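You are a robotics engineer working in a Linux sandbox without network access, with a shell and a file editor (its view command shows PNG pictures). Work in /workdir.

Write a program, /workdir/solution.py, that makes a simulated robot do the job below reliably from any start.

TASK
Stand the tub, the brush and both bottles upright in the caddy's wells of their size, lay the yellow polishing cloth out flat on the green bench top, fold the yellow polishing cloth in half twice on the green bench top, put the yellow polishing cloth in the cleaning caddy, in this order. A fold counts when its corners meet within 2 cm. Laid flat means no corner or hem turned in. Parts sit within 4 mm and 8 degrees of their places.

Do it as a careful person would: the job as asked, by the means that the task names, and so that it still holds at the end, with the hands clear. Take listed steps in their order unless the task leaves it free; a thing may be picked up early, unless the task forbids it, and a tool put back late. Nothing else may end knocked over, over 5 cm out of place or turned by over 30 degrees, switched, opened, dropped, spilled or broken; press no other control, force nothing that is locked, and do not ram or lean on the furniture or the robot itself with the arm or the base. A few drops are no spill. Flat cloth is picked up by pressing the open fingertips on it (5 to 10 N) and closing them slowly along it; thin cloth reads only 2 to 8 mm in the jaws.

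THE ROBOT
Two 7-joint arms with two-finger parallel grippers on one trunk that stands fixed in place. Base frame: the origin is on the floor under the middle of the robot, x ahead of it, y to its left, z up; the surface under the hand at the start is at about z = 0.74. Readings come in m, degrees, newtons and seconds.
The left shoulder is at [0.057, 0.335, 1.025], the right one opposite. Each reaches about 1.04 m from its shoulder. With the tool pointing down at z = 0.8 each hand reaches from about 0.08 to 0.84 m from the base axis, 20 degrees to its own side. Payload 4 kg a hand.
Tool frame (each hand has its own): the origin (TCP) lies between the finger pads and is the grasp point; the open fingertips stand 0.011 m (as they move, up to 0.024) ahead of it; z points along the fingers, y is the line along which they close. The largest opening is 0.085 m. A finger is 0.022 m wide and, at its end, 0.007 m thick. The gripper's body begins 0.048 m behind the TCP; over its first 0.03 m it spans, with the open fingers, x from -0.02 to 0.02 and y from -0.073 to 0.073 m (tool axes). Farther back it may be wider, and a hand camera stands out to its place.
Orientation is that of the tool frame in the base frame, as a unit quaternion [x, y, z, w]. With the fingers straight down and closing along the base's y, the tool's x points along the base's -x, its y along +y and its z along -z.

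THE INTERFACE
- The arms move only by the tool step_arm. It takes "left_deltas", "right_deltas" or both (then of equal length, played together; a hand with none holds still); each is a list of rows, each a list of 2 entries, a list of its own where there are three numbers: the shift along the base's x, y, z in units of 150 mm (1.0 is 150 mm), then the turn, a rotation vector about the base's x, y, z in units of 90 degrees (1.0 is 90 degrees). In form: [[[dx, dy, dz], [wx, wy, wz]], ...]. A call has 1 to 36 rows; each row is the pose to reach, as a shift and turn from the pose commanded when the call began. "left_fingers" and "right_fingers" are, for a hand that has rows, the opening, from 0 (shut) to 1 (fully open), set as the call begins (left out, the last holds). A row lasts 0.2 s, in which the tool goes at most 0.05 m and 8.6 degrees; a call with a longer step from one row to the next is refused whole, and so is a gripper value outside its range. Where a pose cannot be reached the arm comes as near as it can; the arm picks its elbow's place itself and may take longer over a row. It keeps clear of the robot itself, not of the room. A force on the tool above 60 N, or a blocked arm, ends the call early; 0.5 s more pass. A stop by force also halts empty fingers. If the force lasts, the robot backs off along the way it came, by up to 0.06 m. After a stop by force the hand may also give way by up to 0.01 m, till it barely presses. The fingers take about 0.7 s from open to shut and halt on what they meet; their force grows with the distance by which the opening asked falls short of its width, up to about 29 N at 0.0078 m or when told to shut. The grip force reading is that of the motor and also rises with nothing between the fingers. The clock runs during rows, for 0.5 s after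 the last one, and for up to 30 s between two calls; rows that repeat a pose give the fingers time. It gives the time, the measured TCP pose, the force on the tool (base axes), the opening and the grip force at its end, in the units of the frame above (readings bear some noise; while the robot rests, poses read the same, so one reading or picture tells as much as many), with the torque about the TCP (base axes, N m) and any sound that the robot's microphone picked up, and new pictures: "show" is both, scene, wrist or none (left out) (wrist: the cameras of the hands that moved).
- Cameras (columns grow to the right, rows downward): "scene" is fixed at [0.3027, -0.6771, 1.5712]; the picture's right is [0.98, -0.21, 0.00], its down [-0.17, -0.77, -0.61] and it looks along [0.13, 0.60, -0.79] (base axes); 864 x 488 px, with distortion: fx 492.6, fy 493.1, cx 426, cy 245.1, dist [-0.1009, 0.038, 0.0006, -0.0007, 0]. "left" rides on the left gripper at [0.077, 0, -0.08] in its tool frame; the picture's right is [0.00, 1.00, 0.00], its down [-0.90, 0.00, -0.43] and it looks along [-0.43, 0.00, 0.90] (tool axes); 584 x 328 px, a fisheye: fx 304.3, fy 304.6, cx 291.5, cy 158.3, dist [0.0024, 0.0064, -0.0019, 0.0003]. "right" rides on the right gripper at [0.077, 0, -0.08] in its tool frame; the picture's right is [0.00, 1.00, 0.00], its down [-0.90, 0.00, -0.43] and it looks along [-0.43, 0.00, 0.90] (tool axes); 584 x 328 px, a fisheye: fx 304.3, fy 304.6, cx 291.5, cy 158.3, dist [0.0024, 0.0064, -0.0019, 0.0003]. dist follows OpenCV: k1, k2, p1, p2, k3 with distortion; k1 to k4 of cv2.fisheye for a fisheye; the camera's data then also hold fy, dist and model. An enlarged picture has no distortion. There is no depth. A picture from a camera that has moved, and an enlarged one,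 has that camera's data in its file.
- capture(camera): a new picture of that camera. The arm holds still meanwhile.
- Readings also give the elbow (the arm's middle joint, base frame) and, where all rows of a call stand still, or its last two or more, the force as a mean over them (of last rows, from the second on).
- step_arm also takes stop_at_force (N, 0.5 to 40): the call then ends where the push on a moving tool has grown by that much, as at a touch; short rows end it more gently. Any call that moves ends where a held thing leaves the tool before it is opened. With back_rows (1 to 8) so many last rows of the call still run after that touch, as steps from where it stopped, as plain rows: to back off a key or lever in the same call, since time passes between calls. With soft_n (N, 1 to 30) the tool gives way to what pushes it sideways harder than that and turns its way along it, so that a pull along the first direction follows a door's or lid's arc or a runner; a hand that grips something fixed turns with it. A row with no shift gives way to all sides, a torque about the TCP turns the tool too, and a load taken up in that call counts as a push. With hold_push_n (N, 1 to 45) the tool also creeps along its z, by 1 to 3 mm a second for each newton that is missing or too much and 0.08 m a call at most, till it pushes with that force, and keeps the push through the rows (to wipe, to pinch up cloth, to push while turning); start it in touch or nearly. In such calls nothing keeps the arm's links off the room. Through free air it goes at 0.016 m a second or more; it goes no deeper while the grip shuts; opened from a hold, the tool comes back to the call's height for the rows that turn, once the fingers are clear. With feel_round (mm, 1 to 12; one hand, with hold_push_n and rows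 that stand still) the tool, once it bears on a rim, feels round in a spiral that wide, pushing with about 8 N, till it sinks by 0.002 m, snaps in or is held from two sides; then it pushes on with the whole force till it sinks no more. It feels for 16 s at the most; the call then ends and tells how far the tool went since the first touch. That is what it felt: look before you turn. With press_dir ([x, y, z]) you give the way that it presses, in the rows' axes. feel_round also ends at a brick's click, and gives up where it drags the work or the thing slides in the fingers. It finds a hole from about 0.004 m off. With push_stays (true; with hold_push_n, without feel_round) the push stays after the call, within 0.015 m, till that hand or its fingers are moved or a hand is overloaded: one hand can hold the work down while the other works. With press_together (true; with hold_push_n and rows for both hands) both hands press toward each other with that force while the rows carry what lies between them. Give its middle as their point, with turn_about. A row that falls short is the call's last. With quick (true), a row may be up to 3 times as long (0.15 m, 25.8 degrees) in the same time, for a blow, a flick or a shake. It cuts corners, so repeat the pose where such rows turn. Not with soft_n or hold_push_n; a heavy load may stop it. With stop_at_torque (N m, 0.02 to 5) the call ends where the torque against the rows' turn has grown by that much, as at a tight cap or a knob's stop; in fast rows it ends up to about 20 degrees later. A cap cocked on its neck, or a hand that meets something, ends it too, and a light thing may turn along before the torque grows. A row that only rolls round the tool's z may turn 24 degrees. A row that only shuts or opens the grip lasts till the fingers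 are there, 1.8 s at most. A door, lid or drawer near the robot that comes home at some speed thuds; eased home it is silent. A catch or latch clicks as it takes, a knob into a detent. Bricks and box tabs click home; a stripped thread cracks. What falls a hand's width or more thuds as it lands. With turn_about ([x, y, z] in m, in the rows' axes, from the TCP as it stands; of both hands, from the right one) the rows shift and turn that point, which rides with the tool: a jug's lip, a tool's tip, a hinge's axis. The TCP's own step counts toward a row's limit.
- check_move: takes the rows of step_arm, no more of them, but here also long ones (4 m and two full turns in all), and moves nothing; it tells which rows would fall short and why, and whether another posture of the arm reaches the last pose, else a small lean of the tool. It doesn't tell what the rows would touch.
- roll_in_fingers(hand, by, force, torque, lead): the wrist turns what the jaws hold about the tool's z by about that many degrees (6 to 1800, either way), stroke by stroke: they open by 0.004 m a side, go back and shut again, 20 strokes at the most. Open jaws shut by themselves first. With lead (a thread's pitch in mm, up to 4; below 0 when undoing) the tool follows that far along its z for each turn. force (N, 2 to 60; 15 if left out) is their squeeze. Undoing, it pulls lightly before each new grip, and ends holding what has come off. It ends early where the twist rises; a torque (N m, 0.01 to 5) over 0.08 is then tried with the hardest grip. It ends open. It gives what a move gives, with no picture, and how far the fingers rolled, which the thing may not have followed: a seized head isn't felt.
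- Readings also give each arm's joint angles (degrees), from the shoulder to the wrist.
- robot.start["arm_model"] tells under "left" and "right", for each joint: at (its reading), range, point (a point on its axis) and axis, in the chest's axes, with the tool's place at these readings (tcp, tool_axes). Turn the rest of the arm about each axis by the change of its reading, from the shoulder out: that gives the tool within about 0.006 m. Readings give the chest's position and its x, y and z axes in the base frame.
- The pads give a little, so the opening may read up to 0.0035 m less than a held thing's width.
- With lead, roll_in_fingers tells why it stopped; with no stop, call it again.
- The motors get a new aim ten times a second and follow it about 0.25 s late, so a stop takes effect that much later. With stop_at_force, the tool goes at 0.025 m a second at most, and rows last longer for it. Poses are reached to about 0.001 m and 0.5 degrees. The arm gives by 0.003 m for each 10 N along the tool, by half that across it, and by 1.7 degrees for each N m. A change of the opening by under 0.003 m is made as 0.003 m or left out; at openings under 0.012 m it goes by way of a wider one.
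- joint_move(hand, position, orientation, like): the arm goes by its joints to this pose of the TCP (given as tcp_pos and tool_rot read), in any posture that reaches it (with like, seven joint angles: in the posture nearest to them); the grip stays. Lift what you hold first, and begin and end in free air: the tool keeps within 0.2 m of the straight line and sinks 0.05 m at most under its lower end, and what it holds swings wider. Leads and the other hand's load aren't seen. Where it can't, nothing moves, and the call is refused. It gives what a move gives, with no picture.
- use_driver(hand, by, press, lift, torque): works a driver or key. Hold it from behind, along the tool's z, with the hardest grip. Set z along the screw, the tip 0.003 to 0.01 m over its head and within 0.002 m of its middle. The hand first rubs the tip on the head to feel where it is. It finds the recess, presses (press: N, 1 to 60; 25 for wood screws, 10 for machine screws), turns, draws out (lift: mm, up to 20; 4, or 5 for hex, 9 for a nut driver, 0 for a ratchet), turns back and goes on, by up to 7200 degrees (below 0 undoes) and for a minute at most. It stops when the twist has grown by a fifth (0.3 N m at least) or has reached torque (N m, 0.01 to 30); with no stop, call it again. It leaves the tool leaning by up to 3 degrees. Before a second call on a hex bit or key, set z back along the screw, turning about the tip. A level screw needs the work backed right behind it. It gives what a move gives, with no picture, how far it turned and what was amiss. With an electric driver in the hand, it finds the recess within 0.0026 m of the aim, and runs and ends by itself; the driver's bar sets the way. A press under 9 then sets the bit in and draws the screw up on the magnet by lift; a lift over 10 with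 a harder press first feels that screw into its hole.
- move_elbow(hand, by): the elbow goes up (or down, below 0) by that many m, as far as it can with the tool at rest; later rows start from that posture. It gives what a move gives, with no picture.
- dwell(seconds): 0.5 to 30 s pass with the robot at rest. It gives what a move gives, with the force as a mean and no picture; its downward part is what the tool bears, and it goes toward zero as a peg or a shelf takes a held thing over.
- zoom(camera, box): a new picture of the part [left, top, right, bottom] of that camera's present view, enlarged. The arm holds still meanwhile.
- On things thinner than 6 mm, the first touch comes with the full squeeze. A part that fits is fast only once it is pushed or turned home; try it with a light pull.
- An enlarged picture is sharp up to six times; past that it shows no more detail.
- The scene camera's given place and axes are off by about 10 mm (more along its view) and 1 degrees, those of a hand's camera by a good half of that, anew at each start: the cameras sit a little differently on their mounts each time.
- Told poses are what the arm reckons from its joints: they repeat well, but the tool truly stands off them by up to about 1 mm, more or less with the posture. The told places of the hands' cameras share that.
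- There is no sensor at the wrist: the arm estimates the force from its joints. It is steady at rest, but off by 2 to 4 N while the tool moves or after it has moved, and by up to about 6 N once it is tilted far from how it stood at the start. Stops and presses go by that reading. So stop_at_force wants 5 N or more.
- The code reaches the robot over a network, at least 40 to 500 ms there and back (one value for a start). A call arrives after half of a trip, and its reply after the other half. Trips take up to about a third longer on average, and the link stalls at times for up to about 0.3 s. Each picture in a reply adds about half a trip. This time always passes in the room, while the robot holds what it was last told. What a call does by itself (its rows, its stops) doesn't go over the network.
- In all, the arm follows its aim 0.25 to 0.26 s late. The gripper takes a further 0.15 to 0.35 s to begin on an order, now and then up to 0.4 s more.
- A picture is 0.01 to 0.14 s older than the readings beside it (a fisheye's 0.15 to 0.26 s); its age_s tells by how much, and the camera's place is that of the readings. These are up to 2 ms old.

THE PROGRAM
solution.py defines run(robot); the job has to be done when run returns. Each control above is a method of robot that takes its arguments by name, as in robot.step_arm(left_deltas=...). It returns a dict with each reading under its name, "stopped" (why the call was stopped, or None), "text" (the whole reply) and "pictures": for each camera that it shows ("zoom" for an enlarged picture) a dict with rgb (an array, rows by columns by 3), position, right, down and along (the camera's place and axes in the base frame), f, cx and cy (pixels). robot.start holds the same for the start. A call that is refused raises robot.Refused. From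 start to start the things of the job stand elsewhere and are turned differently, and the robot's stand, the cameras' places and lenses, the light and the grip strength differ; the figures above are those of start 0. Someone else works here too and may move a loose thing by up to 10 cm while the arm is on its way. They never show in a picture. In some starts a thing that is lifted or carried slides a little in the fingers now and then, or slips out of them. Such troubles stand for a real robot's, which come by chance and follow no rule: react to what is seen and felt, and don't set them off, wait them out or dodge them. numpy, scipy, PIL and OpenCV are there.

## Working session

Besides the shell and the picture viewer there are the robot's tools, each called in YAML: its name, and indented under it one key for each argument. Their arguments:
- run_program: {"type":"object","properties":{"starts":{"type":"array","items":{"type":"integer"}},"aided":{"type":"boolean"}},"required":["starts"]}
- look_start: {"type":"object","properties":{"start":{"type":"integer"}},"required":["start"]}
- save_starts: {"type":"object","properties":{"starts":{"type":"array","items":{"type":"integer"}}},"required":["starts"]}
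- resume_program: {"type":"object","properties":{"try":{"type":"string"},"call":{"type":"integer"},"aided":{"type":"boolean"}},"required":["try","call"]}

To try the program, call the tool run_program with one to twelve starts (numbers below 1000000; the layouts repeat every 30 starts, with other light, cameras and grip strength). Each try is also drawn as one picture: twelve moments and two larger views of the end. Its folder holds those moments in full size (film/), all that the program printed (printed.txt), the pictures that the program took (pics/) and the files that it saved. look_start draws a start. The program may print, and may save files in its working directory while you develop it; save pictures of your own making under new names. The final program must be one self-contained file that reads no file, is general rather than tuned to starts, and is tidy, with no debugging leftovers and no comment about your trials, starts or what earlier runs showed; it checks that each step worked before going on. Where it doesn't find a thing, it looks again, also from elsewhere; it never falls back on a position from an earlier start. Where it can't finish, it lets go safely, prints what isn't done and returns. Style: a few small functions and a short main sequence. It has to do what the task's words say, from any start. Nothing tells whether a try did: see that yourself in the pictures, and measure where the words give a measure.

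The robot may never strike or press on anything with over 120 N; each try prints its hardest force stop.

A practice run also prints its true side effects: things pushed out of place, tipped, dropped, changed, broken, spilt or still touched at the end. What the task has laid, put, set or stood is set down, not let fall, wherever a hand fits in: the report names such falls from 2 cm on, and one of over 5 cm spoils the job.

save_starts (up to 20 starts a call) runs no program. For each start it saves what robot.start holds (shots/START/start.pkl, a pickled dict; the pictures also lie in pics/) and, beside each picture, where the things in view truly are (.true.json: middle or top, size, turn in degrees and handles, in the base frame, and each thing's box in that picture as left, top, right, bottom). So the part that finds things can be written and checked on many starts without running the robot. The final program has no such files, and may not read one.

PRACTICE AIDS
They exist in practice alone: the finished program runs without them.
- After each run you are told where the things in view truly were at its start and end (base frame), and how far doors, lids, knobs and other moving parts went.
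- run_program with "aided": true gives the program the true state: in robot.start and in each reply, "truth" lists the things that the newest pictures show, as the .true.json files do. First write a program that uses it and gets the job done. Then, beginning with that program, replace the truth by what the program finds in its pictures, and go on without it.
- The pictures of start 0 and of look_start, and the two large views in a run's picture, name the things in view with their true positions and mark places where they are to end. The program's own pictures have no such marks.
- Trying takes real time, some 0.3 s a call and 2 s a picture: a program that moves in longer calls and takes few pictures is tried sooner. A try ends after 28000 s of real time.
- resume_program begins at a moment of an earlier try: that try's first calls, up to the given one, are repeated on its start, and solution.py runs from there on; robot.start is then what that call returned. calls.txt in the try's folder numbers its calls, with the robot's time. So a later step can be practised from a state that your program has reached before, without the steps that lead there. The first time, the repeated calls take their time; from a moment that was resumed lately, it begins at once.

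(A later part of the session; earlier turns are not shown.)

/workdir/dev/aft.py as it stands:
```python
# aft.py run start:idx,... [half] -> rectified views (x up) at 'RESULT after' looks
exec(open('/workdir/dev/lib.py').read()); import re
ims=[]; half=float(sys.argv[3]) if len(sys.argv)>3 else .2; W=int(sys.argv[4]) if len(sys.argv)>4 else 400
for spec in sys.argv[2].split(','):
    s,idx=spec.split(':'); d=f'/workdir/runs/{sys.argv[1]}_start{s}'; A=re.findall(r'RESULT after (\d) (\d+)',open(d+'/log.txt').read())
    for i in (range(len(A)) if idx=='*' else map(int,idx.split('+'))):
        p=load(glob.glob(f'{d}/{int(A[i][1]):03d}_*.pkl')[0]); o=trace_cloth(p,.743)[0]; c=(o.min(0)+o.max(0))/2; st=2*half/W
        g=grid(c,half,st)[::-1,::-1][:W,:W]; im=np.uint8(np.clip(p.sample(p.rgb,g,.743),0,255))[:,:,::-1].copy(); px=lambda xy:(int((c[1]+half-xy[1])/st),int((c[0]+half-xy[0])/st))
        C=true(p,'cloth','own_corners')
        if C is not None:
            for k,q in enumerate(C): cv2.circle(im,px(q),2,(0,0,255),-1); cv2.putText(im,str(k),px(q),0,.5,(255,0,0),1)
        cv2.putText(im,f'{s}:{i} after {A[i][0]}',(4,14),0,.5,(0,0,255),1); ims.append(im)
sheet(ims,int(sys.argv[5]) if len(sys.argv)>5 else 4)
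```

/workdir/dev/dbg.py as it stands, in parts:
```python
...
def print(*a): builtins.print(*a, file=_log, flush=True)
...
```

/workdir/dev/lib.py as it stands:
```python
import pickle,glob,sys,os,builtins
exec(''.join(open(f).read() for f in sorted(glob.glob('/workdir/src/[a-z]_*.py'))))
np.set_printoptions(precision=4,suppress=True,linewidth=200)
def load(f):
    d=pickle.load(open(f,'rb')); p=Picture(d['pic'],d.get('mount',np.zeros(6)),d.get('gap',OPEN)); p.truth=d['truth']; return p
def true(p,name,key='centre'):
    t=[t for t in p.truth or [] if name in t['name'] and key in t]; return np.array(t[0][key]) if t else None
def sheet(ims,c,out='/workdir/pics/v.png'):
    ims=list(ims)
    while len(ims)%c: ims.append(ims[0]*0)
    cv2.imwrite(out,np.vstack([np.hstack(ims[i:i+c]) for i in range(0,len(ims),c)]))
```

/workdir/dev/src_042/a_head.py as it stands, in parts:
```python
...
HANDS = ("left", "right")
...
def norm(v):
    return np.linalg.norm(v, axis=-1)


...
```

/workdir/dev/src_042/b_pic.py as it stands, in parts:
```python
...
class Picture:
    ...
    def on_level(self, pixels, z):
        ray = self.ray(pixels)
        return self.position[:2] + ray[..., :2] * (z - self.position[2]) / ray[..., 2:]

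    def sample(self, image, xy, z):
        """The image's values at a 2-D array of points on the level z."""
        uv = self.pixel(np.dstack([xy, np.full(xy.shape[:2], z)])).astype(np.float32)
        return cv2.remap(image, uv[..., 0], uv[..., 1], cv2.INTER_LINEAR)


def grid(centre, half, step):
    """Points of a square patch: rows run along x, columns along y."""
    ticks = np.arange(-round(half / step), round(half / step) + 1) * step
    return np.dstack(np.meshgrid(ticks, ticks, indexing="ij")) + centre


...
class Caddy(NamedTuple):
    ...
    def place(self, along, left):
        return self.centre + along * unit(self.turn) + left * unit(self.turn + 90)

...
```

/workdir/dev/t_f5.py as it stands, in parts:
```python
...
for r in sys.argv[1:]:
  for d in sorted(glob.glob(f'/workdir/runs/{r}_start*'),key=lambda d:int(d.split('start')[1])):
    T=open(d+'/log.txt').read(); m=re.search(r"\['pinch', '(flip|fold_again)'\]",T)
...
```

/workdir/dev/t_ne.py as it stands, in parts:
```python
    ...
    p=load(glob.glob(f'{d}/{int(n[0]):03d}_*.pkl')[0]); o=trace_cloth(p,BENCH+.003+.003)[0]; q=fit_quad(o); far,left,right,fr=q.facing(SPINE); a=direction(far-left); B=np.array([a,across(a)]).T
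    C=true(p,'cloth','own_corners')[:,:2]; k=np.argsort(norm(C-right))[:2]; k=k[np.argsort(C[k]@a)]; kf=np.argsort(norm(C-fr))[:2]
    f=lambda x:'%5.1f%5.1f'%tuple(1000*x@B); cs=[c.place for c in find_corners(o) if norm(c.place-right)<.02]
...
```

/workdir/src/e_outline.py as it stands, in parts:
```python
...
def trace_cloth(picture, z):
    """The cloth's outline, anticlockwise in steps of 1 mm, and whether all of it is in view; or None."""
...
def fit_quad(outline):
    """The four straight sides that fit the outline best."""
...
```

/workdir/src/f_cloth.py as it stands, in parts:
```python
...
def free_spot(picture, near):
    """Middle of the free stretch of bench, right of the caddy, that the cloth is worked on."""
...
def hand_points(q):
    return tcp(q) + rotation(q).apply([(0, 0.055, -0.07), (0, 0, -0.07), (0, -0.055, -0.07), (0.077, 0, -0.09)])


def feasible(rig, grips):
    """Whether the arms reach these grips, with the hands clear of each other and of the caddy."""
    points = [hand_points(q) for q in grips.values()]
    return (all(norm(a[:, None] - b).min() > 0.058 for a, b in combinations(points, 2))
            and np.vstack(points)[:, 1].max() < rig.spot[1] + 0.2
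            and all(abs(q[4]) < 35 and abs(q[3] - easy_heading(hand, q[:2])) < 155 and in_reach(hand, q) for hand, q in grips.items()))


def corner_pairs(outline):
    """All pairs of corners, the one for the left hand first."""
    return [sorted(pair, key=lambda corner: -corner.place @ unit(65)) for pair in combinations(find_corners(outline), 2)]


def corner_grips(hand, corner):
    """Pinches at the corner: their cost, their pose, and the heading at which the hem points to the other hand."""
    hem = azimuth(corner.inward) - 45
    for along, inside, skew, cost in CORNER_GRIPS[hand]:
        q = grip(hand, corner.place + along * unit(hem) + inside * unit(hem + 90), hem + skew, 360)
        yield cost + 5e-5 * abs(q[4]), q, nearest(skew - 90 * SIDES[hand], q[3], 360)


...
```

```bash
cd /workdir && cat > dev/t_opt.py <<'E'
# first shake_out: the best options with their hand clearance
exec(open('/workdir/dev/lib.py').read()); import re
for spec in sys.argv[1:]:
    r,s,k=spec.split('_'); d=f'/workdir/runs/{r}_start{s}'; A=re.findall(r'RESULT after (\d) (\d+)',open(d+'/log.txt').read())
    p=load(glob.glob(f'{d}/{int(A[int(k)][1]):03d}_*.pkl')[0]); o=trace_cloth(p,.743)[0]
    class R: pass
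    rig=R(); rig.spot=free_spot(p,np.array([.49,-.2])); options=[]
    for a,b in corner_pairs(o):
        length=norm(a.place-b.place); cost=a.flaw+b.flaw+0.02*length+0.1*(length<0.11)+0.002*(a.place[1]-b.place[1]<0.4*length)
        for pair in product(corner_grips("left",a),corner_grips("right",b)):
            costs,grips,headings=zip(*pair); options.append((cost+sum(costs),dict(zip(HANDS,grips)),length))
    print('==',spec,rig.spot); n=0
    for c,g,l in sorted(options,key=lambda o:o[0]):
        P=[hand_points(q) for q in g.values()]; D=norm(P[0][:,None]-P[1])
        if feasible(rig,g): 
            print('  %.4f len %.3f clear %.3f %s'%(c,l,D.min(),np.unravel_index(D.argmin(),D.shape)),np.round(g['left'][[0,1,3,4]],2),np.round(g['right'][[0,1,3,4]],2)); n+=1
            if n>2: break
E
python3 dev/t_opt.py 051_4_0 051_4_1 051_14_0 051_14_2 051_24_0 051_8_0 050_8_0 051_10_0 051_23_0 051_11_0 051_17_0 051_3_0 051_5_0 051_6_0 051_15_0 2>&1 | sed 's/np.int64//g'
```

```text
== 051_4_0 [ 0.49  -0.285]
  0.0057 len 0.138 clear 0.104 ((0), (0)) [ 0.31 -0.34  7.51 15.5 ] [  0.4   -0.44 -40.88   0.  ]
  0.0057 len 0.138 clear 0.078 ((3), (0)) [  0.32  -0.34 -82.49   4.  ] [  0.4   -0.44 -40.88   0.  ]
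  0.0059 len 0.138 clear 0.104 ((2), (0)) [   0.31   -0.34 -172.49  -15.5 ] [  0.4   -0.44 -40.88   0.  ]
== 051_4_1 [ 0.49  -0.285]
  0.0057 len 0.138 clear 0.078 ((3), (0)) [  0.32  -0.34 -82.05   4.  ] [  0.4   -0.44 -40.78   0.  ]
  0.0058 len 0.138 clear 0.104 ((0), (0)) [ 0.31 -0.34  7.95 16.5 ] [  0.4   -0.44 -40.78   0.  ]
  0.0060 len 0.138 clear 0.104 ((2), (0)) [   0.31   -0.34 -172.05  -16.5 ] [  0.4   -0.44 -40.78   0.  ]
== 051_14_0 [ 0.49 -0.27]
  0.0055 len 0.138 clear 0.102 ((3), (2)) [ 0.31 -0.34  7.75 14.  ] [  0.4   -0.43 -40.51   0.  ]
  0.0056 len 0.138 clear 0.077 ((3), (0)) [  0.32  -0.34 -82.25   3.5 ] [  0.4   -0.43 -40.51   0.  ]
  0.0057 len 0.138 clear 0.102 ((2), (0)) [   0.31   -0.34 -172.25  -14.  ] [  0.4   -0.43 -40.51   0.  ]
== 051_14_2 [ 0.49 -0.27]
  0.0058 len 0.137 clear 0.076 ((3), (0)) [  0.32  -0.34 -80.18   3.5 ] [  0.4   -0.43 -41.39   0.  ]
  0.0061 len 0.137 clear 0.106 ((0), (0)) [ 0.31 -0.34  9.82 21.5 ] [  0.4   -0.43 -41.39   0.  ]
  0.0063 len 0.137 clear 0.106 ((2), (0)) [   0.31   -0.34 -170.18  -21.5 ] [  0.4   -0.43 -41.39   0.  ]
== 051_24_0 [ 0.49 -0.29]
  0.0063 len 0.137 clear 0.088 ((3), (1)) [  0.42  -0.34 -80.3   11.5 ] [  0.5   -0.44 -39.76   0.  ]
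  0.0078 len 0.209 clear 0.076 ((2), (2)) [   0.56   -0.28 -199.59  -18.  ] [  0.5   -0.44 -39.76   0.  ]
  0.0080 len 0.209 clear 0.076 ((0), (2)) [  0.56  -0.28 -19.59  18.  ] [  0.5   -0.44 -39.76   0.  ]
== 051_8_0 [ 0.535 -0.185]
  0.0051 len 0.136 clear 0.081 ((3), (2)) [ 0.46 -0.24  7.06  0.  ] [  0.55  -0.33 -42.61   0.  ]
  0.0053 len 0.136 clear 0.088 ((2), (1)) [   0.46   -0.24 -172.94    0.  ] [  0.55  -0.33 -42.61   0.  ]
  0.0057 len 0.136 clear 0.069 ((3), (0)) [  0.47  -0.24 -82.94   0.5 ] [  0.55  -0.33 -42.61   0.  ]
== 050_8_0 [ 0.535 -0.185]
  0.0050 len 0.136 clear 0.082 ((3), (2)) [ 0.46 -0.24  8.79  0.  ] [  0.55  -0.33 -42.18   0.  ]
  0.0052 len 0.136 clear 0.086 ((2), (1)) [   0.46   -0.24 -171.21    0.  ] [  0.55  -0.33 -42.18   0.  ]
  0.0056 len 0.136 clear 0.068 ((3), (0)) [  0.47  -0.24 -81.21   0.5 ] [  0.55  -0.33 -42.18   0.  ]
== 051_10_0 [ 0.49  -0.095]
  0.0049 len 0.137 clear 0.083 ((3), (2)) [ 0.32 -0.19 11.1   0.  ] [  0.4   -0.28 -39.5    0.  ]
  0.0051 len 0.137 clear 0.085 ((2), (1)) [   0.32   -0.19 -168.9     0.  ] [  0.4   -0.28 -39.5    0.  ]
  0.0055 len 0.137 clear 0.069 ((3), (0)) [  0.32  -0.19 -78.9    0.  ] [  0.4   -0.28 -39.5    0.  ]
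== 051_23_0 [ 0.49  -0.075]
  0.0050 len 0.137 clear 0.085 ((3), (2)) [ 0.36 -0.14  9.8   0.  ] [  0.45  -0.23 -42.42   0.  ]
  0.0052 len 0.137 clear 0.086 ((2), (1)) [   0.36   -0.14 -170.2     0.  ] [  0.45  -0.23 -42.42   0.  ]
  0.0056 len 0.137 clear 0.068 ((3), (0)) [  0.37  -0.14 -80.2    0.  ] [  0.45  -0.23 -42.42   0.  ]
== 051_11_0 [ 0.49  -0.125]
  0.0049 len 0.137 clear 0.084 ((3), (2)) [ 0.41 -0.19  9.41  0.  ] [  0.5   -0.28 -41.86   0.  ]
  0.0051 len 0.137 clear 0.087 ((2), (1)) [   0.41   -0.19 -170.59    0.  ] [  0.5   -0.28 -41.86   0.  ]
  0.0055 len 0.137 clear 0.068 ((3), (0)) [  0.41  -0.19 -80.59   0.  ] [  0.5   -0.28 -41.86   0.  ]
== 051_17_0 [ 0.49  -0.125]
  0.0048 len 0.136 clear 0.084 ((3), (2)) [ 0.42 -0.19 10.72  0.  ] [  0.5   -0.28 -41.16   0.  ]
  0.0050 len 0.136 clear 0.085 ((2), (1)) [   0.42   -0.19 -169.28    0.  ] [  0.5   -0.28 -41.16   0.  ]
  0.0054 len 0.136 clear 0.068 ((3), (0)) [  0.42  -0.19 -79.28   0.  ] [  0.5   -0.28 -41.16   0.  ]
== 051_3_0 [ 0.49  -0.175]
  0.0049 len 0.137 clear 0.082 ((3), (2)) [ 0.41 -0.24  9.87  0.  ] [  0.5   -0.33 -39.42   0.  ]
  0.0051 len 0.137 clear 0.086 ((2), (1)) [   0.41   -0.24 -170.13    0.  ] [  0.5   -0.33 -39.42   0.  ]
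  0.0055 len 0.137 clear 0.070 ((3), (0)) [  0.42  -0.24 -80.13   0.  ] [  0.5   -0.33 -39.42   0.  ]
== 051_5_0 [ 0.49 -0.18]
  0.0049 len 0.138 clear 0.083 ((3), (2)) [ 0.41 -0.24  8.23  0.  ] [  0.5   -0.34 -41.88   0.  ]
  0.0051 len 0.138 clear 0.088 ((2), (1)) [   0.41   -0.24 -171.77    0.  ] [  0.5   -0.34 -41.88   0.  ]
  0.0055 len 0.138 clear 0.069 ((3), (0)) [  0.42  -0.24 -81.77   0.  ] [  0.5   -0.34 -41.88   0.  ]
== 051_6_0 [ 0.49  -0.165]
  0.0050 len 0.137 clear 0.083 ((3), (2)) [ 0.42 -0.24 10.94  0.  ] [  0.5   -0.33 -38.95   0.  ]
  0.0052 len 0.137 clear 0.086 ((2), (1)) [   0.42   -0.24 -169.06    0.  ] [  0.5   -0.33 -38.95   0.  ]
  0.0056 len 0.137 clear 0.070 ((3), (0)) [  0.42  -0.24 -79.06   0.  ] [  0.5   -0.33 -38.95   0.  ]
== 051_15_0 [ 0.49  -0.235]
  0.0053 len 0.137 clear 0.081 ((3), (2)) [ 0.36 -0.29  6.42  0.  ] [  0.45  -0.38 -42.8    0.  ]
  0.0055 len 0.137 clear 0.089 ((2), (1)) [   0.36   -0.29 -173.58    0.  ] [  0.45  -0.38 -42.8    0.  ]
  0.0059 len 0.137 clear 0.069 ((3), (0)) [  0.37  -0.29 -83.58   0.  ] [  0.45  -0.38 -42.8    0.  ]
```

```bash
cd /workdir && python3 dev/aft.py 050 '8:0+1+2+3+4,10:1,11:1,17:1' .22 400 4; sed -n 10,30p runs/051_start8/log.txt | cut -c1-250
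```

```text
RESULT after 0 2 [168 219 214  51] [25 26 21 19] TRUE open 0.25 top 0.803 edges [125, 94, 188, 138] diag [157, 213] z [0, 0, 0, 0]
#9 35s t=29.2 ['pinch', 'shake_out'] s | l [ 0.452  -0.2522  0.7698] F[-1.0,0.8,0.4] g40.4/0 q[52,72,-18,35,18,74,-70] | r [ 0.5495 -0.3511  0.7691] F[-0.3,1.7,1.4] g40.4/0 q[-22,50,-32,96,34,44,-68]
#10 41s t=30.6 ['pinch', 'shake_out'] s | l [ 0.4643 -0.2388  0.7666] F[-1.6,-0.1,1.8] g40.4/0 q[50,72,-18,35,18,75,-68] | r [ 0.549  -0.3334  0.7668] F[1.0,0.9,2.6] g40.4/0 q[-20,50,-32,96,35,44,-71]
#11 46s t=32.1 ['pinch', 'shake_out'] s | l [ 0.4645 -0.2395  0.7635] F[-1.4,1.4,5.3] g40.8/1 q[50,72,-18,35,18,75,-68] | r [ 0.5488 -0.3334  0.7639] F[0.4,0.5,6.4] g40.4/0 q[-20,50,-32,97,35,44,-71]
#12 74s t=37.8 ['pinch', 'shake_out'] s | l [ 0.4652 -0.2398  0.7654] F[-1.0,2.1,7.0] g1.6/39 q[50,72,-18,35,18,75,-67] | r [ 0.5494 -0.3334  0.7657] F[-1.6,0.7,6.7] g2.7/5 q[-20,50,-31,97,35,43,-71]
#13 80s t=38.6 ['pinch', 'shake_out'] s | l [ 0.4643 -0.2392  0.7733] F[-0.2,2.2,0.8] g1.6/39 q[50,72,-18,34,18,76,-67] | r [ 0.5482 -0.3331  0.7744] F[1.5,1.4,1.4] g2.7/5 q[-20,49,-32,97,34,44,-71]
RESULT   pinched [0.0016, 0.0027]
#14 93s t=41.6 ['carry', 'shake_out'] s | l [ 0.4899 -0.1345  1.1234] F[0.2,2.2,-1.1] g1.6/39 q[41,41,-19,35,14,94,-60] | r [ 0.5769 -0.2322  1.1244] F[1.2,1.1,1.6] g2.7/5 q[-6,36,-41,49,23,102,-67]
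#15 102s t=44.1 ['stretch', 'shake_out'] s | l [ 0.4619 -0.1028  1.1229] F[0.5,2.4,1.1] g1.6/39 q[37,33,-23,50,14,88,-62] | r [ 0.6056 -0.263   1.1245] F[-0.6,0.9,1.2] g2.7/5 q[-7,39,-39,42,24,105,-62]
#16 127s t=50.5 ['shake_out', 'stow_cloth'] s | l [ 0.532  -0.0827  1.1238] F[-1.6,1.3,0.0] g1.6/38 q[31,44,-35,33,26,98,40] | r [ 0.5348 -0.2859  1.1243] F[-0.8,0.6,1.3] g2.7/5 q[-21,30,-52,62,24,98,-23]
#17 133s t=52.0 ['stretch', 'shake_out'] s | l [ 0.5322 -0.0627  1.1245] F[-0.6,2.5,0.1] g1.6/38 q[28,41,-36,38,25,96,41] | r [ 0.5349 -0.3055  1.124 ] F[1.0,0.4,0.2] g2.7/5 q[-24,30,-52,62,24,97,-21]
#18 156s t=57.5 ['carry', 'drag'] s | l [ 0.6753 -0.0827  0.7849] F[0.4,0.3,0.4] g1.6/39 q[26,72,-32,35,33,69,45] | r [ 0.6777 -0.3247  0.7861] F[0.2,0.5,3.4] g2.7/5 q[-15,62,-37,64,36,65,-21]
#19 163s t=58.7 ['skim', 'lay_out'] s | l [ 0.6741 -0.0798  0.7696] F[-0.8,2.3,1.3] g1.6/38 q[20,76,-39,34,27,69,53] | r [ 0.6735 -0.325   0.7692] F[1.3,0.7,2.9] g2.7/5 q[-15,63,-36,66,36,62,-22]
#20 170s t=60.6 ['lay_out', 'shake_out'] s | l [ 0.6741 -0.0797  0.7696] F[-1.0,2.3,0.6] g40.0/0 q[20,76,-39,34,27,69,53] | r [ 0.6736 -0.3251  0.7694] F[1.1,0.6,2.8] g40.0/0 q[-15,62,-36,66,36,62,-22]
#21 176s t=62.5 ['skim', 'shake_out'] s | l [ 0.7188 -0.0722  0.7665] F[-0.8,-1.1,2.6] g40.4/0 q[10,80,-48,33,20,62,66] | r [ 0.7186 -0.3255  0.7699] F[-0.1,0.6,2.0] g40.0/0 q[-12,68,-37,52,36,69,-18]
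#22 182s t=64.3 ['rise', 'survey'] s | l [ 0.7177 -0.0714  0.95  ] F[-1.6,-1.0,-1.3] g40.4/0 q[9,66,-49,33,17,70,62] | r [ 0.7183 -0.3248  0.9542] F[0.3,1.8,2.5] g40.0/0 q[-10,59,-39,35,33,92,-12]
#23 186s t=67.7 ['swing', 'park'] j | l [0.4496 0.4998 1.0442] F[1.0,1.6,0.7] g40.4/0 q[-36,17,-18,87,5,76,19]
#24 190s t=70.7 ['swing', 'survey'] j | r [ 0.4849 -0.1852  1.2207] F[2.6,0.2,0.8] g40.0/0 q[5,9,-24,68,12,88,-27]
#25 191s t=72.1 ['search', 'survey'] s | r [ 0.4858 -0.1846  1.2203] F[1.1,0.8,-0.8] g85.3/0 q[4,9,-24,68,11,88,-26]
#26 pic 3 right ['search', 'survey'] [[0.419, -0.251, 0.741], [0.511, -0.019, 0.751], [0.71, -0.072, 0.741], [0.718, -0.347, 0.741]] 0.766 0.78
RESULT after 1 3 [262 278 303 261] [ 2  6 10  8] TRUE open 0.78 top 0.766 edges [314, 249, 206, 275] diag [341, 387] z [0, 10, 0, 0]
```

View /workdir/pics/v.png

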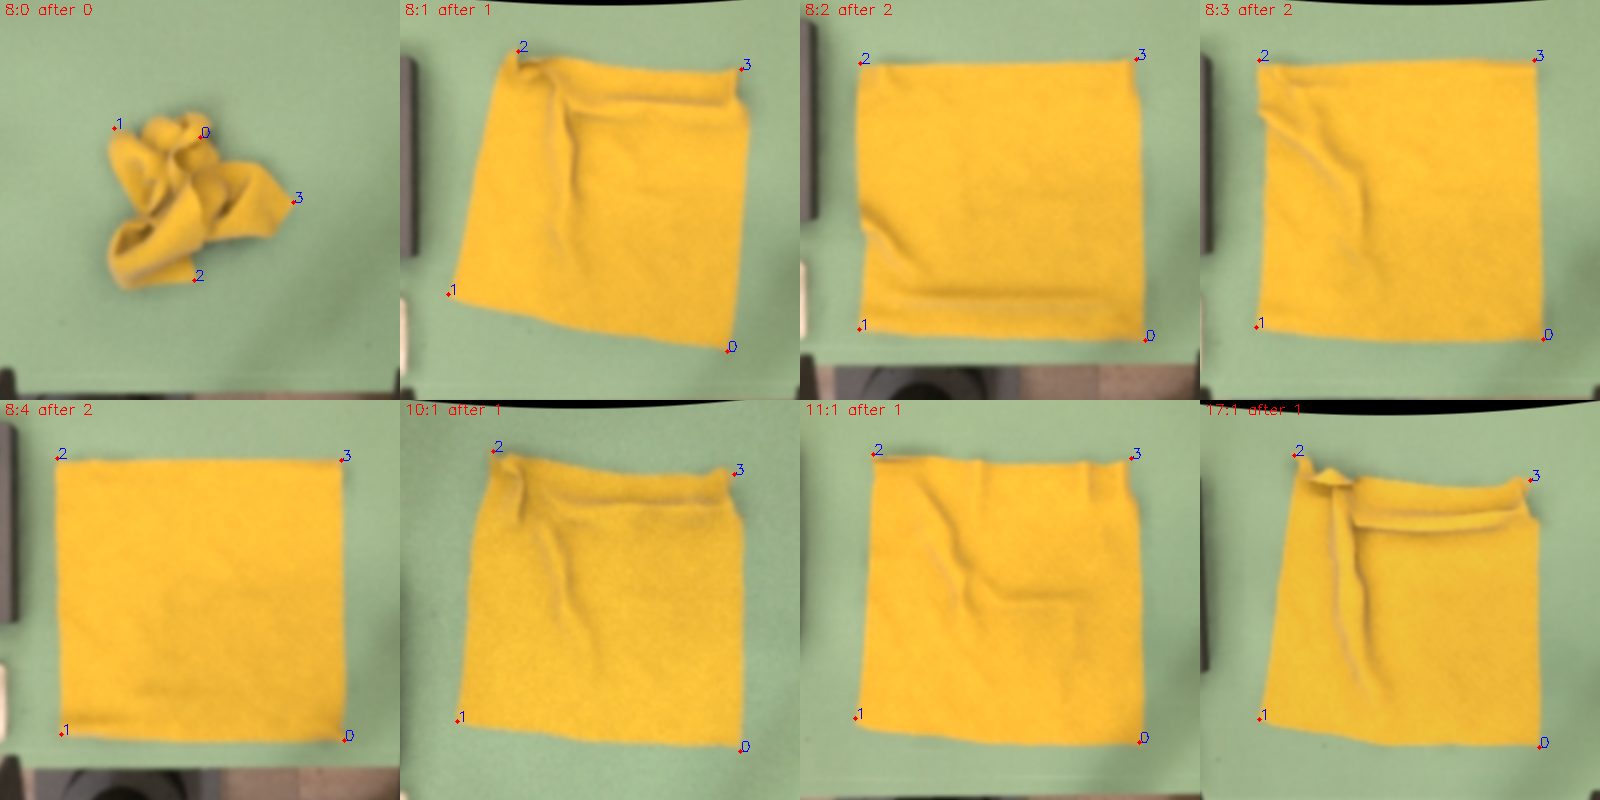

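```bash
cd /workdir && cat > dev/t_end.py <<'E'
# final views in the caddy, with the true mismatch
exec(open('/workdir/dev/lib.py').read()); import re
ims=[]; half=.11; W=int(os.environ.get('W',260)); stage=os.environ.get('S','5')
for r in sys.argv[1:]:
  for d in sorted(glob.glob(f'/workdir/runs/{r}_start*'),key=lambda d:int(d.split('start')[1])):
    A=re.findall(r'RESULT after %s (\d+)'%stage,open(d+'/log.txt').read())
    if not A: continue
    p=load(glob.glob(f'{d}/{int(A[0]):03d}_*.pkl')[0]); z=.752 if stage=='5' else .748; o=trace_cloth(p,z)[0]; c=(o.min(0)+o.max(0))/2; st=2*half/W
    g=grid(c,half,st)[::-1,::-1][:W,:W]; im=np.uint8(np.clip(p.sample(p.rgb,g,z),0,255))[:,:,::-1].copy(); px=lambda xy:(int((c[1]+half-xy[1])/st),int((c[0]+half-xy[0])/st))
    C=true(p,'cloth','own_corners'); q=fit_quad(o)
    if C is None: continue
    e=1000*max(norm(a-b) for a in C for b in C)
    for k,t in enumerate(C):
        t=p.on_level(p.pixels(t[None]),z)[0] if hasattr(p,'pixels') else t
        cv2.circle(im,px(t),1,[(0,0,255),(255,0,0),(0,0,0),(255,0,255)][k],-1)
    cv2.putText(im,f"{r}_{d.split('start')[1]} e{e:.0f}",(4,14),0,.5,(0,0,255),1); ims.append(im)
    print(r,d.split('start')[1],'err %.0f'%e,np.int32(q.sides*1000),np.int32(q.flaws*1000),'area %.0f'%(1e4*cv2.contourArea(np.float32(o))))
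sheet(ims,6)
E
grep -n "def " src/b_pic.py; python3 dev/t_end.py 050 051
```

```text
6:    def __init__(self, raw, mount=np.zeros(6), gap=OPEN):
16:    def rgb(self):
24:    def labels(self):
28:    def mask(self, colour):
33:    def clear(self):
41:    def over_bench(self):
49:    def pixel(self, points):
56:    def ray(self, pixels):
61:    def on_level(self, pixels, z):
65:    def sample(self, image, xy, z):
71:def grid(centre, half, step):
77:def peak(scores):
85:    def place(self, along, left):
88:    def local(self, xy):
91:    def well(self, item):
95:def find_caddy(picture, facing=0):
112:def find_well(picture, radius, near, reach):
117:    def at(image, centres, radii):
136:def find_empty_caddy(picture):
144:def fit_mount(sightings):
146:    def misfit(p):
156:def largest_blob(mask):
161:def silhouette(picture, item, foot, axis=(0, 0, 1), sunk=0):
169:def item_mask(picture, item):
177:def spot_item(picture, item):
186:def sight_item(picture, item, near, low=FLOOR + 0.008):
202:def overlap(picture, item, foot, axis=(0, 0, 1)):
207:def stands_in_well(picture, item, caddy):
213:def measure_slide(picture, item, foot):
050 3 err 18 [171 148 158 144] [3 3 4 3] area 241
050 4 err 16 [165 142 156 134] [1 4 1 2] area 224
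050 5 err 13 [161 138 160 145] [6 4 8 2] area 229
050 6 err 13 [164 147 160 145] [5 3 1 4] area 240
050 10 err 21 [162 144 161 152] [2 3 6 4] area 242
050 11 err 110 [166 142 161 144] [3 8 3 3] area 235
050 14 err 34 [167 147 161 132] [4 2 3 3] area 231
050 17 err 21 [164 139 158 148] [4 4 7 2] area 231
050 23 err 27 [168 143 154 138] [3 6 4 2] area 228
051 3 err 14 [162 146 163 145] [3 2 4 5] area 239
051 4 err 12 [164 141 157 140] [5 4 2 1] area 228
051 5 err 9 [163 147 161 155] [1 3 6 0] area 245
051 6 err 14 [164 145 160 143] [3 3 4 4] area 235
051 10 err 49 [173 150 162 130] [2 3 2 3] area 236
051 11 err 17 [165 144 158 146] [6 5 5 2] area 235
051 14 err 22 [173 140 155 133] [6 5 6 2] area 225
051 15 err 14 [162 147 161 144] [2 6 6 4] area 237
051 17 err 24 [180 142 155 145] [ 5  2  4 14] area 239
051 23 err 11 [165 144 155 146] [3 4 6 1] area 233
051 24 err 15 [163 146 160 146] [1 6 6 1] area 237
```

View /workdir/pics/v.png

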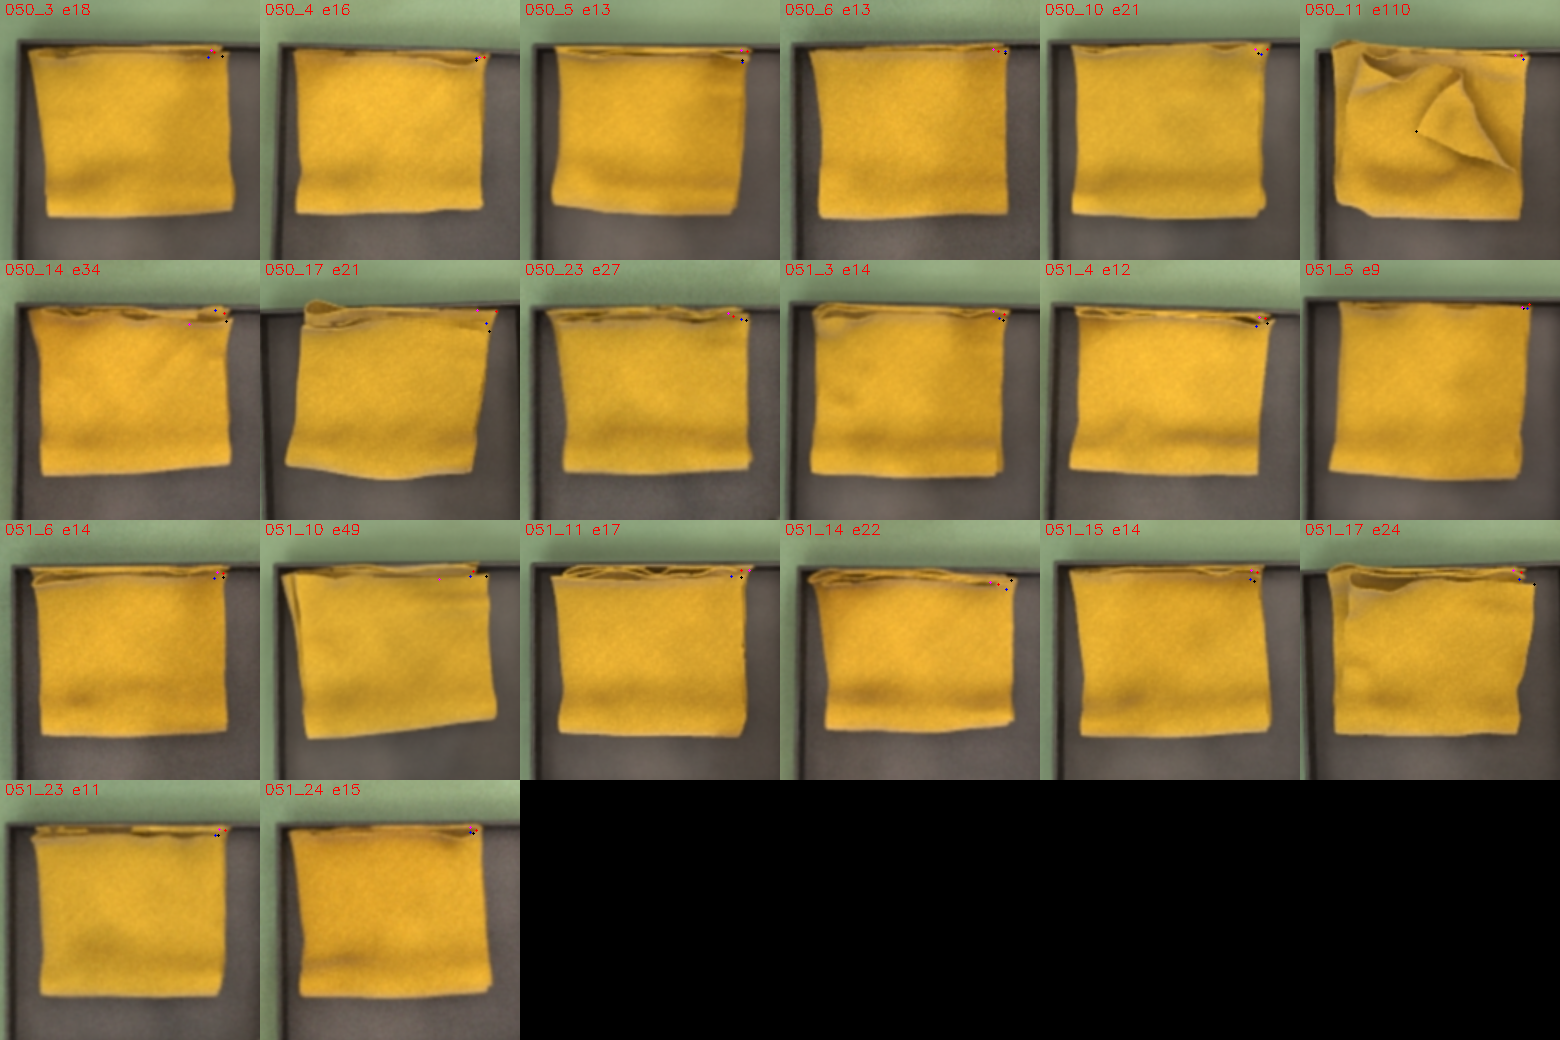

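```bash
cd /workdir && cat dev/dbg.py dev/t_run.py; cat src/d_items.py
```

```text
# ---- development only
import pickle, time, builtins
np.set_printoptions(precision=4, suppress=True, linewidth=200)
_log = open('log.txt', 'a'); _t0 = time.time()
def print(*a): builtins.print(*a, file=_log, flush=True)
class Spy:
    def __init__(s, robot): s.r = robot; s.start = robot.start; s.Refused = robot.Refused; s.n = 0; s.calls = 0; s.truth = None
    def cloth(s):
        th = [t for t in s.truth or [] if 'own_corners' in t]
        if not th: return ''
        C = np.array(th[0]['own_corners']); d = lambda a, b: int(1000 * norm(C[a] - C[b]))
        return f"TRUE open {th[0]['lies_open']} top {th[0]['top_z']} edges {[d(k, k - 1) for k in range(4)]} diag {[d(0, 2), d(1, 3)]} z {np.int32(C[:, 2] * 1000 - 740.5).tolist()}"
    def __getattr__(s, name):
        import sys
        def call(**kw):
            f = sys._getframe(1); chain = []
            while f and f.f_code.co_name != 'run': chain.append(f.f_code.co_name); f = f.f_back
            chain = [c for c in chain if c not in ('move', 'shift', 'look', '<lambda>', '<genexpr>', '<listcomp>', '<dictcomp>')][:2] or ['run']
            try: r = getattr(s.r, name)(**kw)
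            except s.Refused as e: print('REFUSED', name, chain, e); raise
            s.calls += 1
            if name in ('capture', 'zoom'):
                p = next(iter(r['pictures'].values())); s.n += 1; s.truth = r.get('truth'); rig = sys._getframe(1).f_locals.get('self'); h = kw['camera']
                pickle.dump({'pic': p, 'truth': s.truth, 'mount': rig.mount[h] if rig else None, 'gap': rig.gap(h) if rig else None}, open('%03d_%s.pkl' % (s.n, chain[0]), 'wb'))
                th = [t for t in s.truth or [] if 'own_corners' in t]
                print(f'#{s.calls} pic', s.n, h, chain, *([th[0]['own_corners'], th[0]['top_z'], th[0]['lies_open']] if th else []))
            else:
                hands = [h for h in HANDS if h + '_deltas' in kw or kw.get('hand') == h]
                extra = [l for l in r['text'].split('\n') if not l.startswith(('left_', 'right_', 'chest', 't:', 'left joints', 'right joints', 'stops so far'))]
                print(f"#{s.calls} {time.time()-_t0:.0f}s t={r['t']}", chain, name[0], *[f"| {h[0]} {np.round(r[h+'_tcp_pos'],4)} F{r[h+'_wrist_force']} g{r[h+'_finger_gap']*1000:.1f}/{r[h+'_gripper_force']:.0f} q{np.round(r[h+'_joint angles']).astype(int).tolist()}".replace(', ', ',') for h in hands])
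                if extra: print('   TEXT', extra)
            return r
        return call
_run = run
def run(robot):
    try: _run(Spy(robot))
    except Exception:
        import traceback; print(traceback.format_exc()); print('RESULT CRASH')
import re,glob,sys,numpy as np
for d in sorted(glob.glob(f'/workdir/runs/{sys.argv[1]}_start*'),key=lambda d:int(d.split('start')[1])):
    if len(sys.argv)>2 and d.split('start')[1] not in sys.argv[2].split(','): continue
    print('==',d.split('start')[1])
    for l in open(d+'/log.txt'):
        if re.match(r'RESULT after|RESULT variant|Trying|Not done|The items|REFUSED|RESULT CRASH|RESULT   (aim|in caddy)',l) or 'TEXT' in l and not 'as much as was asked' in l: print('  ',l.strip().replace('RESULT ','').replace('TRUE open','T')[:190])
# ---------------------------------------------------------------- the caddy and its items

GRASP_Z = RIM + 0.007           # fingertips just over the caddy's top when the item is seated
HOVER = 0.115                   # lift that clears the tallest item


def search(rig, hand, around, find, what, distance=0.52, pitch=17.5, gap=OPEN):
    """What `find` makes of the first picture in which it finds anything, trying several viewpoints."""
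    rig.park(OTHER[hand])
    for shift, heading in (((0, 0), 0), ((0.1, 0), 0), ((0, -0.1), -60), ((0, 0.1), 60), ((-0.08, 0), 0), ((0.15, 0), -90)):
        found = find(rig.look(hand, viewpoint(hand, np.add(around, shift), distance, heading, pitch), gap=gap, wait=3))
        if found is not None:
            return found
    raise Trouble(f"the {what} was not found")


def locate_caddy(rig):
    rig.caddy = search(rig, "left", rig.caddy.centre, lambda picture: find_caddy(picture, rig.caddy.turn), "caddy", gap=None)


def calibrate(rig, hand):
    """Find the hand camera's true place on its mount by seeing the empty wells from all sides."""
    for _ in range(3):
        rig.caddy = search(rig, hand, rig.caddy.centre if rig.caddy else (0.5, 0.13), find_empty_caddy, "caddy")
        sightings = []
        for distance, heading, pitch in ((0.45, 0, 17.5), (0.26, 90, 0), (0.3, 0, 17.5), (0.26, -90, 0)):
            picture = rig.look(hand, viewpoint(hand, rig.caddy.place(0, -0.11), distance, heading, pitch))
            found = {item: find_well(picture, item.radius + PLAY, rig.caddy.well(item), 0.02) for item in ITEMS}
            sightings += [(picture.raw, item, picture.pixel(np.r_[xy, RIM])) for item, (xy, score) in found.items() if score > 0.75]
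        mount, misfit = fit_mount(sightings) if len(sightings) >= 14 else (None, np.inf)
        print("RESULT mount", hand, len(sightings), mount is not None and mount * [1000, 1000, 1000, 57.3, 57.3, 57.3], misfit)  # DEV
        if misfit < 1.5:
            rig.mount[hand] = mount
            return
    raise Trouble(f"the {hand} camera could not be calibrated")


def locate_item(rig, item, heading):
    """The exact place where the item stands, from two pictures of it."""
    near = search(rig, "left", rig.caddy.centre - [0.16, 0], lambda picture: spot_item(picture, item), item.name, 0.42, -8)
    pictures, planes = [], []
    for side in (-heading, heading):
        pictures.append(rig.look("left", reachable("left", pose(near + 0.045 * unit(side), GRASP_Z + HOVER, side), True)))
        near = spot_item(pictures[-1], item)
        if near is None:
            raise Trouble(f"the {item.name} was no longer there")
        normal = across(direction(near - pictures[-1].position[:2]))
        planes.append((normal, normal @ near))
    near = np.linalg.solve(*zip(*planes))
    for _ in range(2):
        near = np.linalg.solve(*zip(*(sight_item(picture, item, near) for picture in pictures)))
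    print("RESULT", item.name, near, "overlap", np.array([overlap(picture, item, np.r_[near, FLOOR]) for picture in pictures]))  # DEV
    if min(overlap(picture, item, np.r_[near, FLOOR]) for picture in pictures) < 0.3:
        raise Trouble(f"the {item.name} was not seen standing")
    return near


def holds(rig, item):
    return abs(rig.gap("left") - 2 * item.radius) < 0.005


def grasp_item(rig, item, q):
    """Take the item that stands at that pose and lift it. Returns its foot's place relative to the fingertips."""
    rig.move({"left": [q + HOVER * UP, q + 0.07 * UP]}, gap=2 * item.radius + 0.016)
    if rig.move({"left": q}, step=0.015, stop_at_force=12):
        raise Trouble(f"the way down to the {item.name} was blocked")
    rig.move({"left": q})
    rig.shift(["left"], gap=2 * item.radius - 0.008)
    if not holds(rig, item):
        raise Trouble(f"the {item.name} was missed")
    held = rig.pose["left"].copy()
    rig.shift(["left"], [0, 0, HOVER], step=0.025)
    return np.r_[np.dot(q[:2] - held[:2], unit(held[3])) * unit(held[3]), FLOOR - held[2]]


def sight_well(rig, item, foot):
    """Hover with the item by its well. Returns the pose that seats it, allowing for a slide in the fingers."""
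    q = rig.pose["left"].copy()
    for _ in range(3):
        q[:2] = rig.caddy.well(item) - foot[:2] - 0.015 * unit(q[3])
        picture = rig.look("left", q, step=0.03)
        well, score = find_well(picture, item.radius + PLAY, rig.caddy.well(item), 0.018)
        slide = measure_slide(picture, item, rig.pose["left"][:3] + foot)
        print("RESULT   well", well - rig.caddy.well(item), score, "slide", slide)  # DEV
        if score > 0.8:
            return np.r_[well - foot[:2], FLOOR - foot[2] + slide, q[3:]]
        locate_caddy(rig)
    raise Trouble(f"the well for the {item.name} was not found")


def release_item(rig, item):
    rig.shift(["left"], gap=2 * item.radius + 0.012, wait=1)
    rig.rise(["left"], GRASP_Z + HOVER)


def insert_item(rig, item, foot):
    """Lower the held item into its well, and let go once it is down on the well's floor."""
    for attempt in range(3):
        seated = sight_well(rig, item, foot)
        rig.move({"left": [seated + 0.09 * UP, seated + 0.04 * UP]}, step=0.025)
        rig.move({"left": seated - 0.008 * UP}, step=0.005, stop_at_force=6)
        if attempt and rig.pose["left"][2] > seated[2] + 0.013:
            rig.shift(["left"], hold_push_n=10, feel_round=4, wait=2)
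            rig.move({"left": np.r_[rig.pose["left"][:2], seated[2] - 0.008, seated[3:]]}, step=0.004, stop_at_force=8)
        print("RESULT   seated", (rig.pose["left"] - seated)[:3] * 1000, rig.gap("left"))  # DEV
        if rig.pose["left"][2] < seated[2] + 0.013:
            return release_item(rig, item)
        rig.rise(["left"], seated[2] + HOVER)
    raise Trouble(f"the {item.name} did not go into its well")


def stow_item(rig, item, heading):
    """Move the item to its well; where that fails, stand it back where it was."""
    q = reachable("left", pose(locate_item(rig, item, heading), GRASP_Z, heading), True)
    try:
        insert_item(rig, item, grasp_item(rig, item, q))
    except Trouble:
        if holds(rig, item):
            rig.rise(["left"])
            rig.move({"left": [pose(q[:2], 0.93, *q[3:]), q + 0.06 * UP]})
            rig.move({"left": q - 0.012 * UP}, step=0.005, stop_at_force=6)
        release_item(rig, item)
        raise


def stow_items(rig):
    """Stow the items, with the jaws aslant to their row, until all are seen to stand in their wells."""
    missing = ITEMS
    for heading in (-45, -45, 45, -45):
        for item in missing:
            try:
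                stow_item(rig, item, heading)
            except Trouble as trouble:
                print("Trying again:", trouble)
        locate_caddy(rig)
        picture = rig.look("left", viewpoint("left", rig.caddy.place(0, -0.11), 0.34, 90, -15), gap=OPEN)
        missing = [item for item in ITEMS if not stands_in_well(picture, item, rig.caddy)]
        if not missing:
            return
    raise Trouble("not in its well: " + ", ".join(item.name for item in missing))
```

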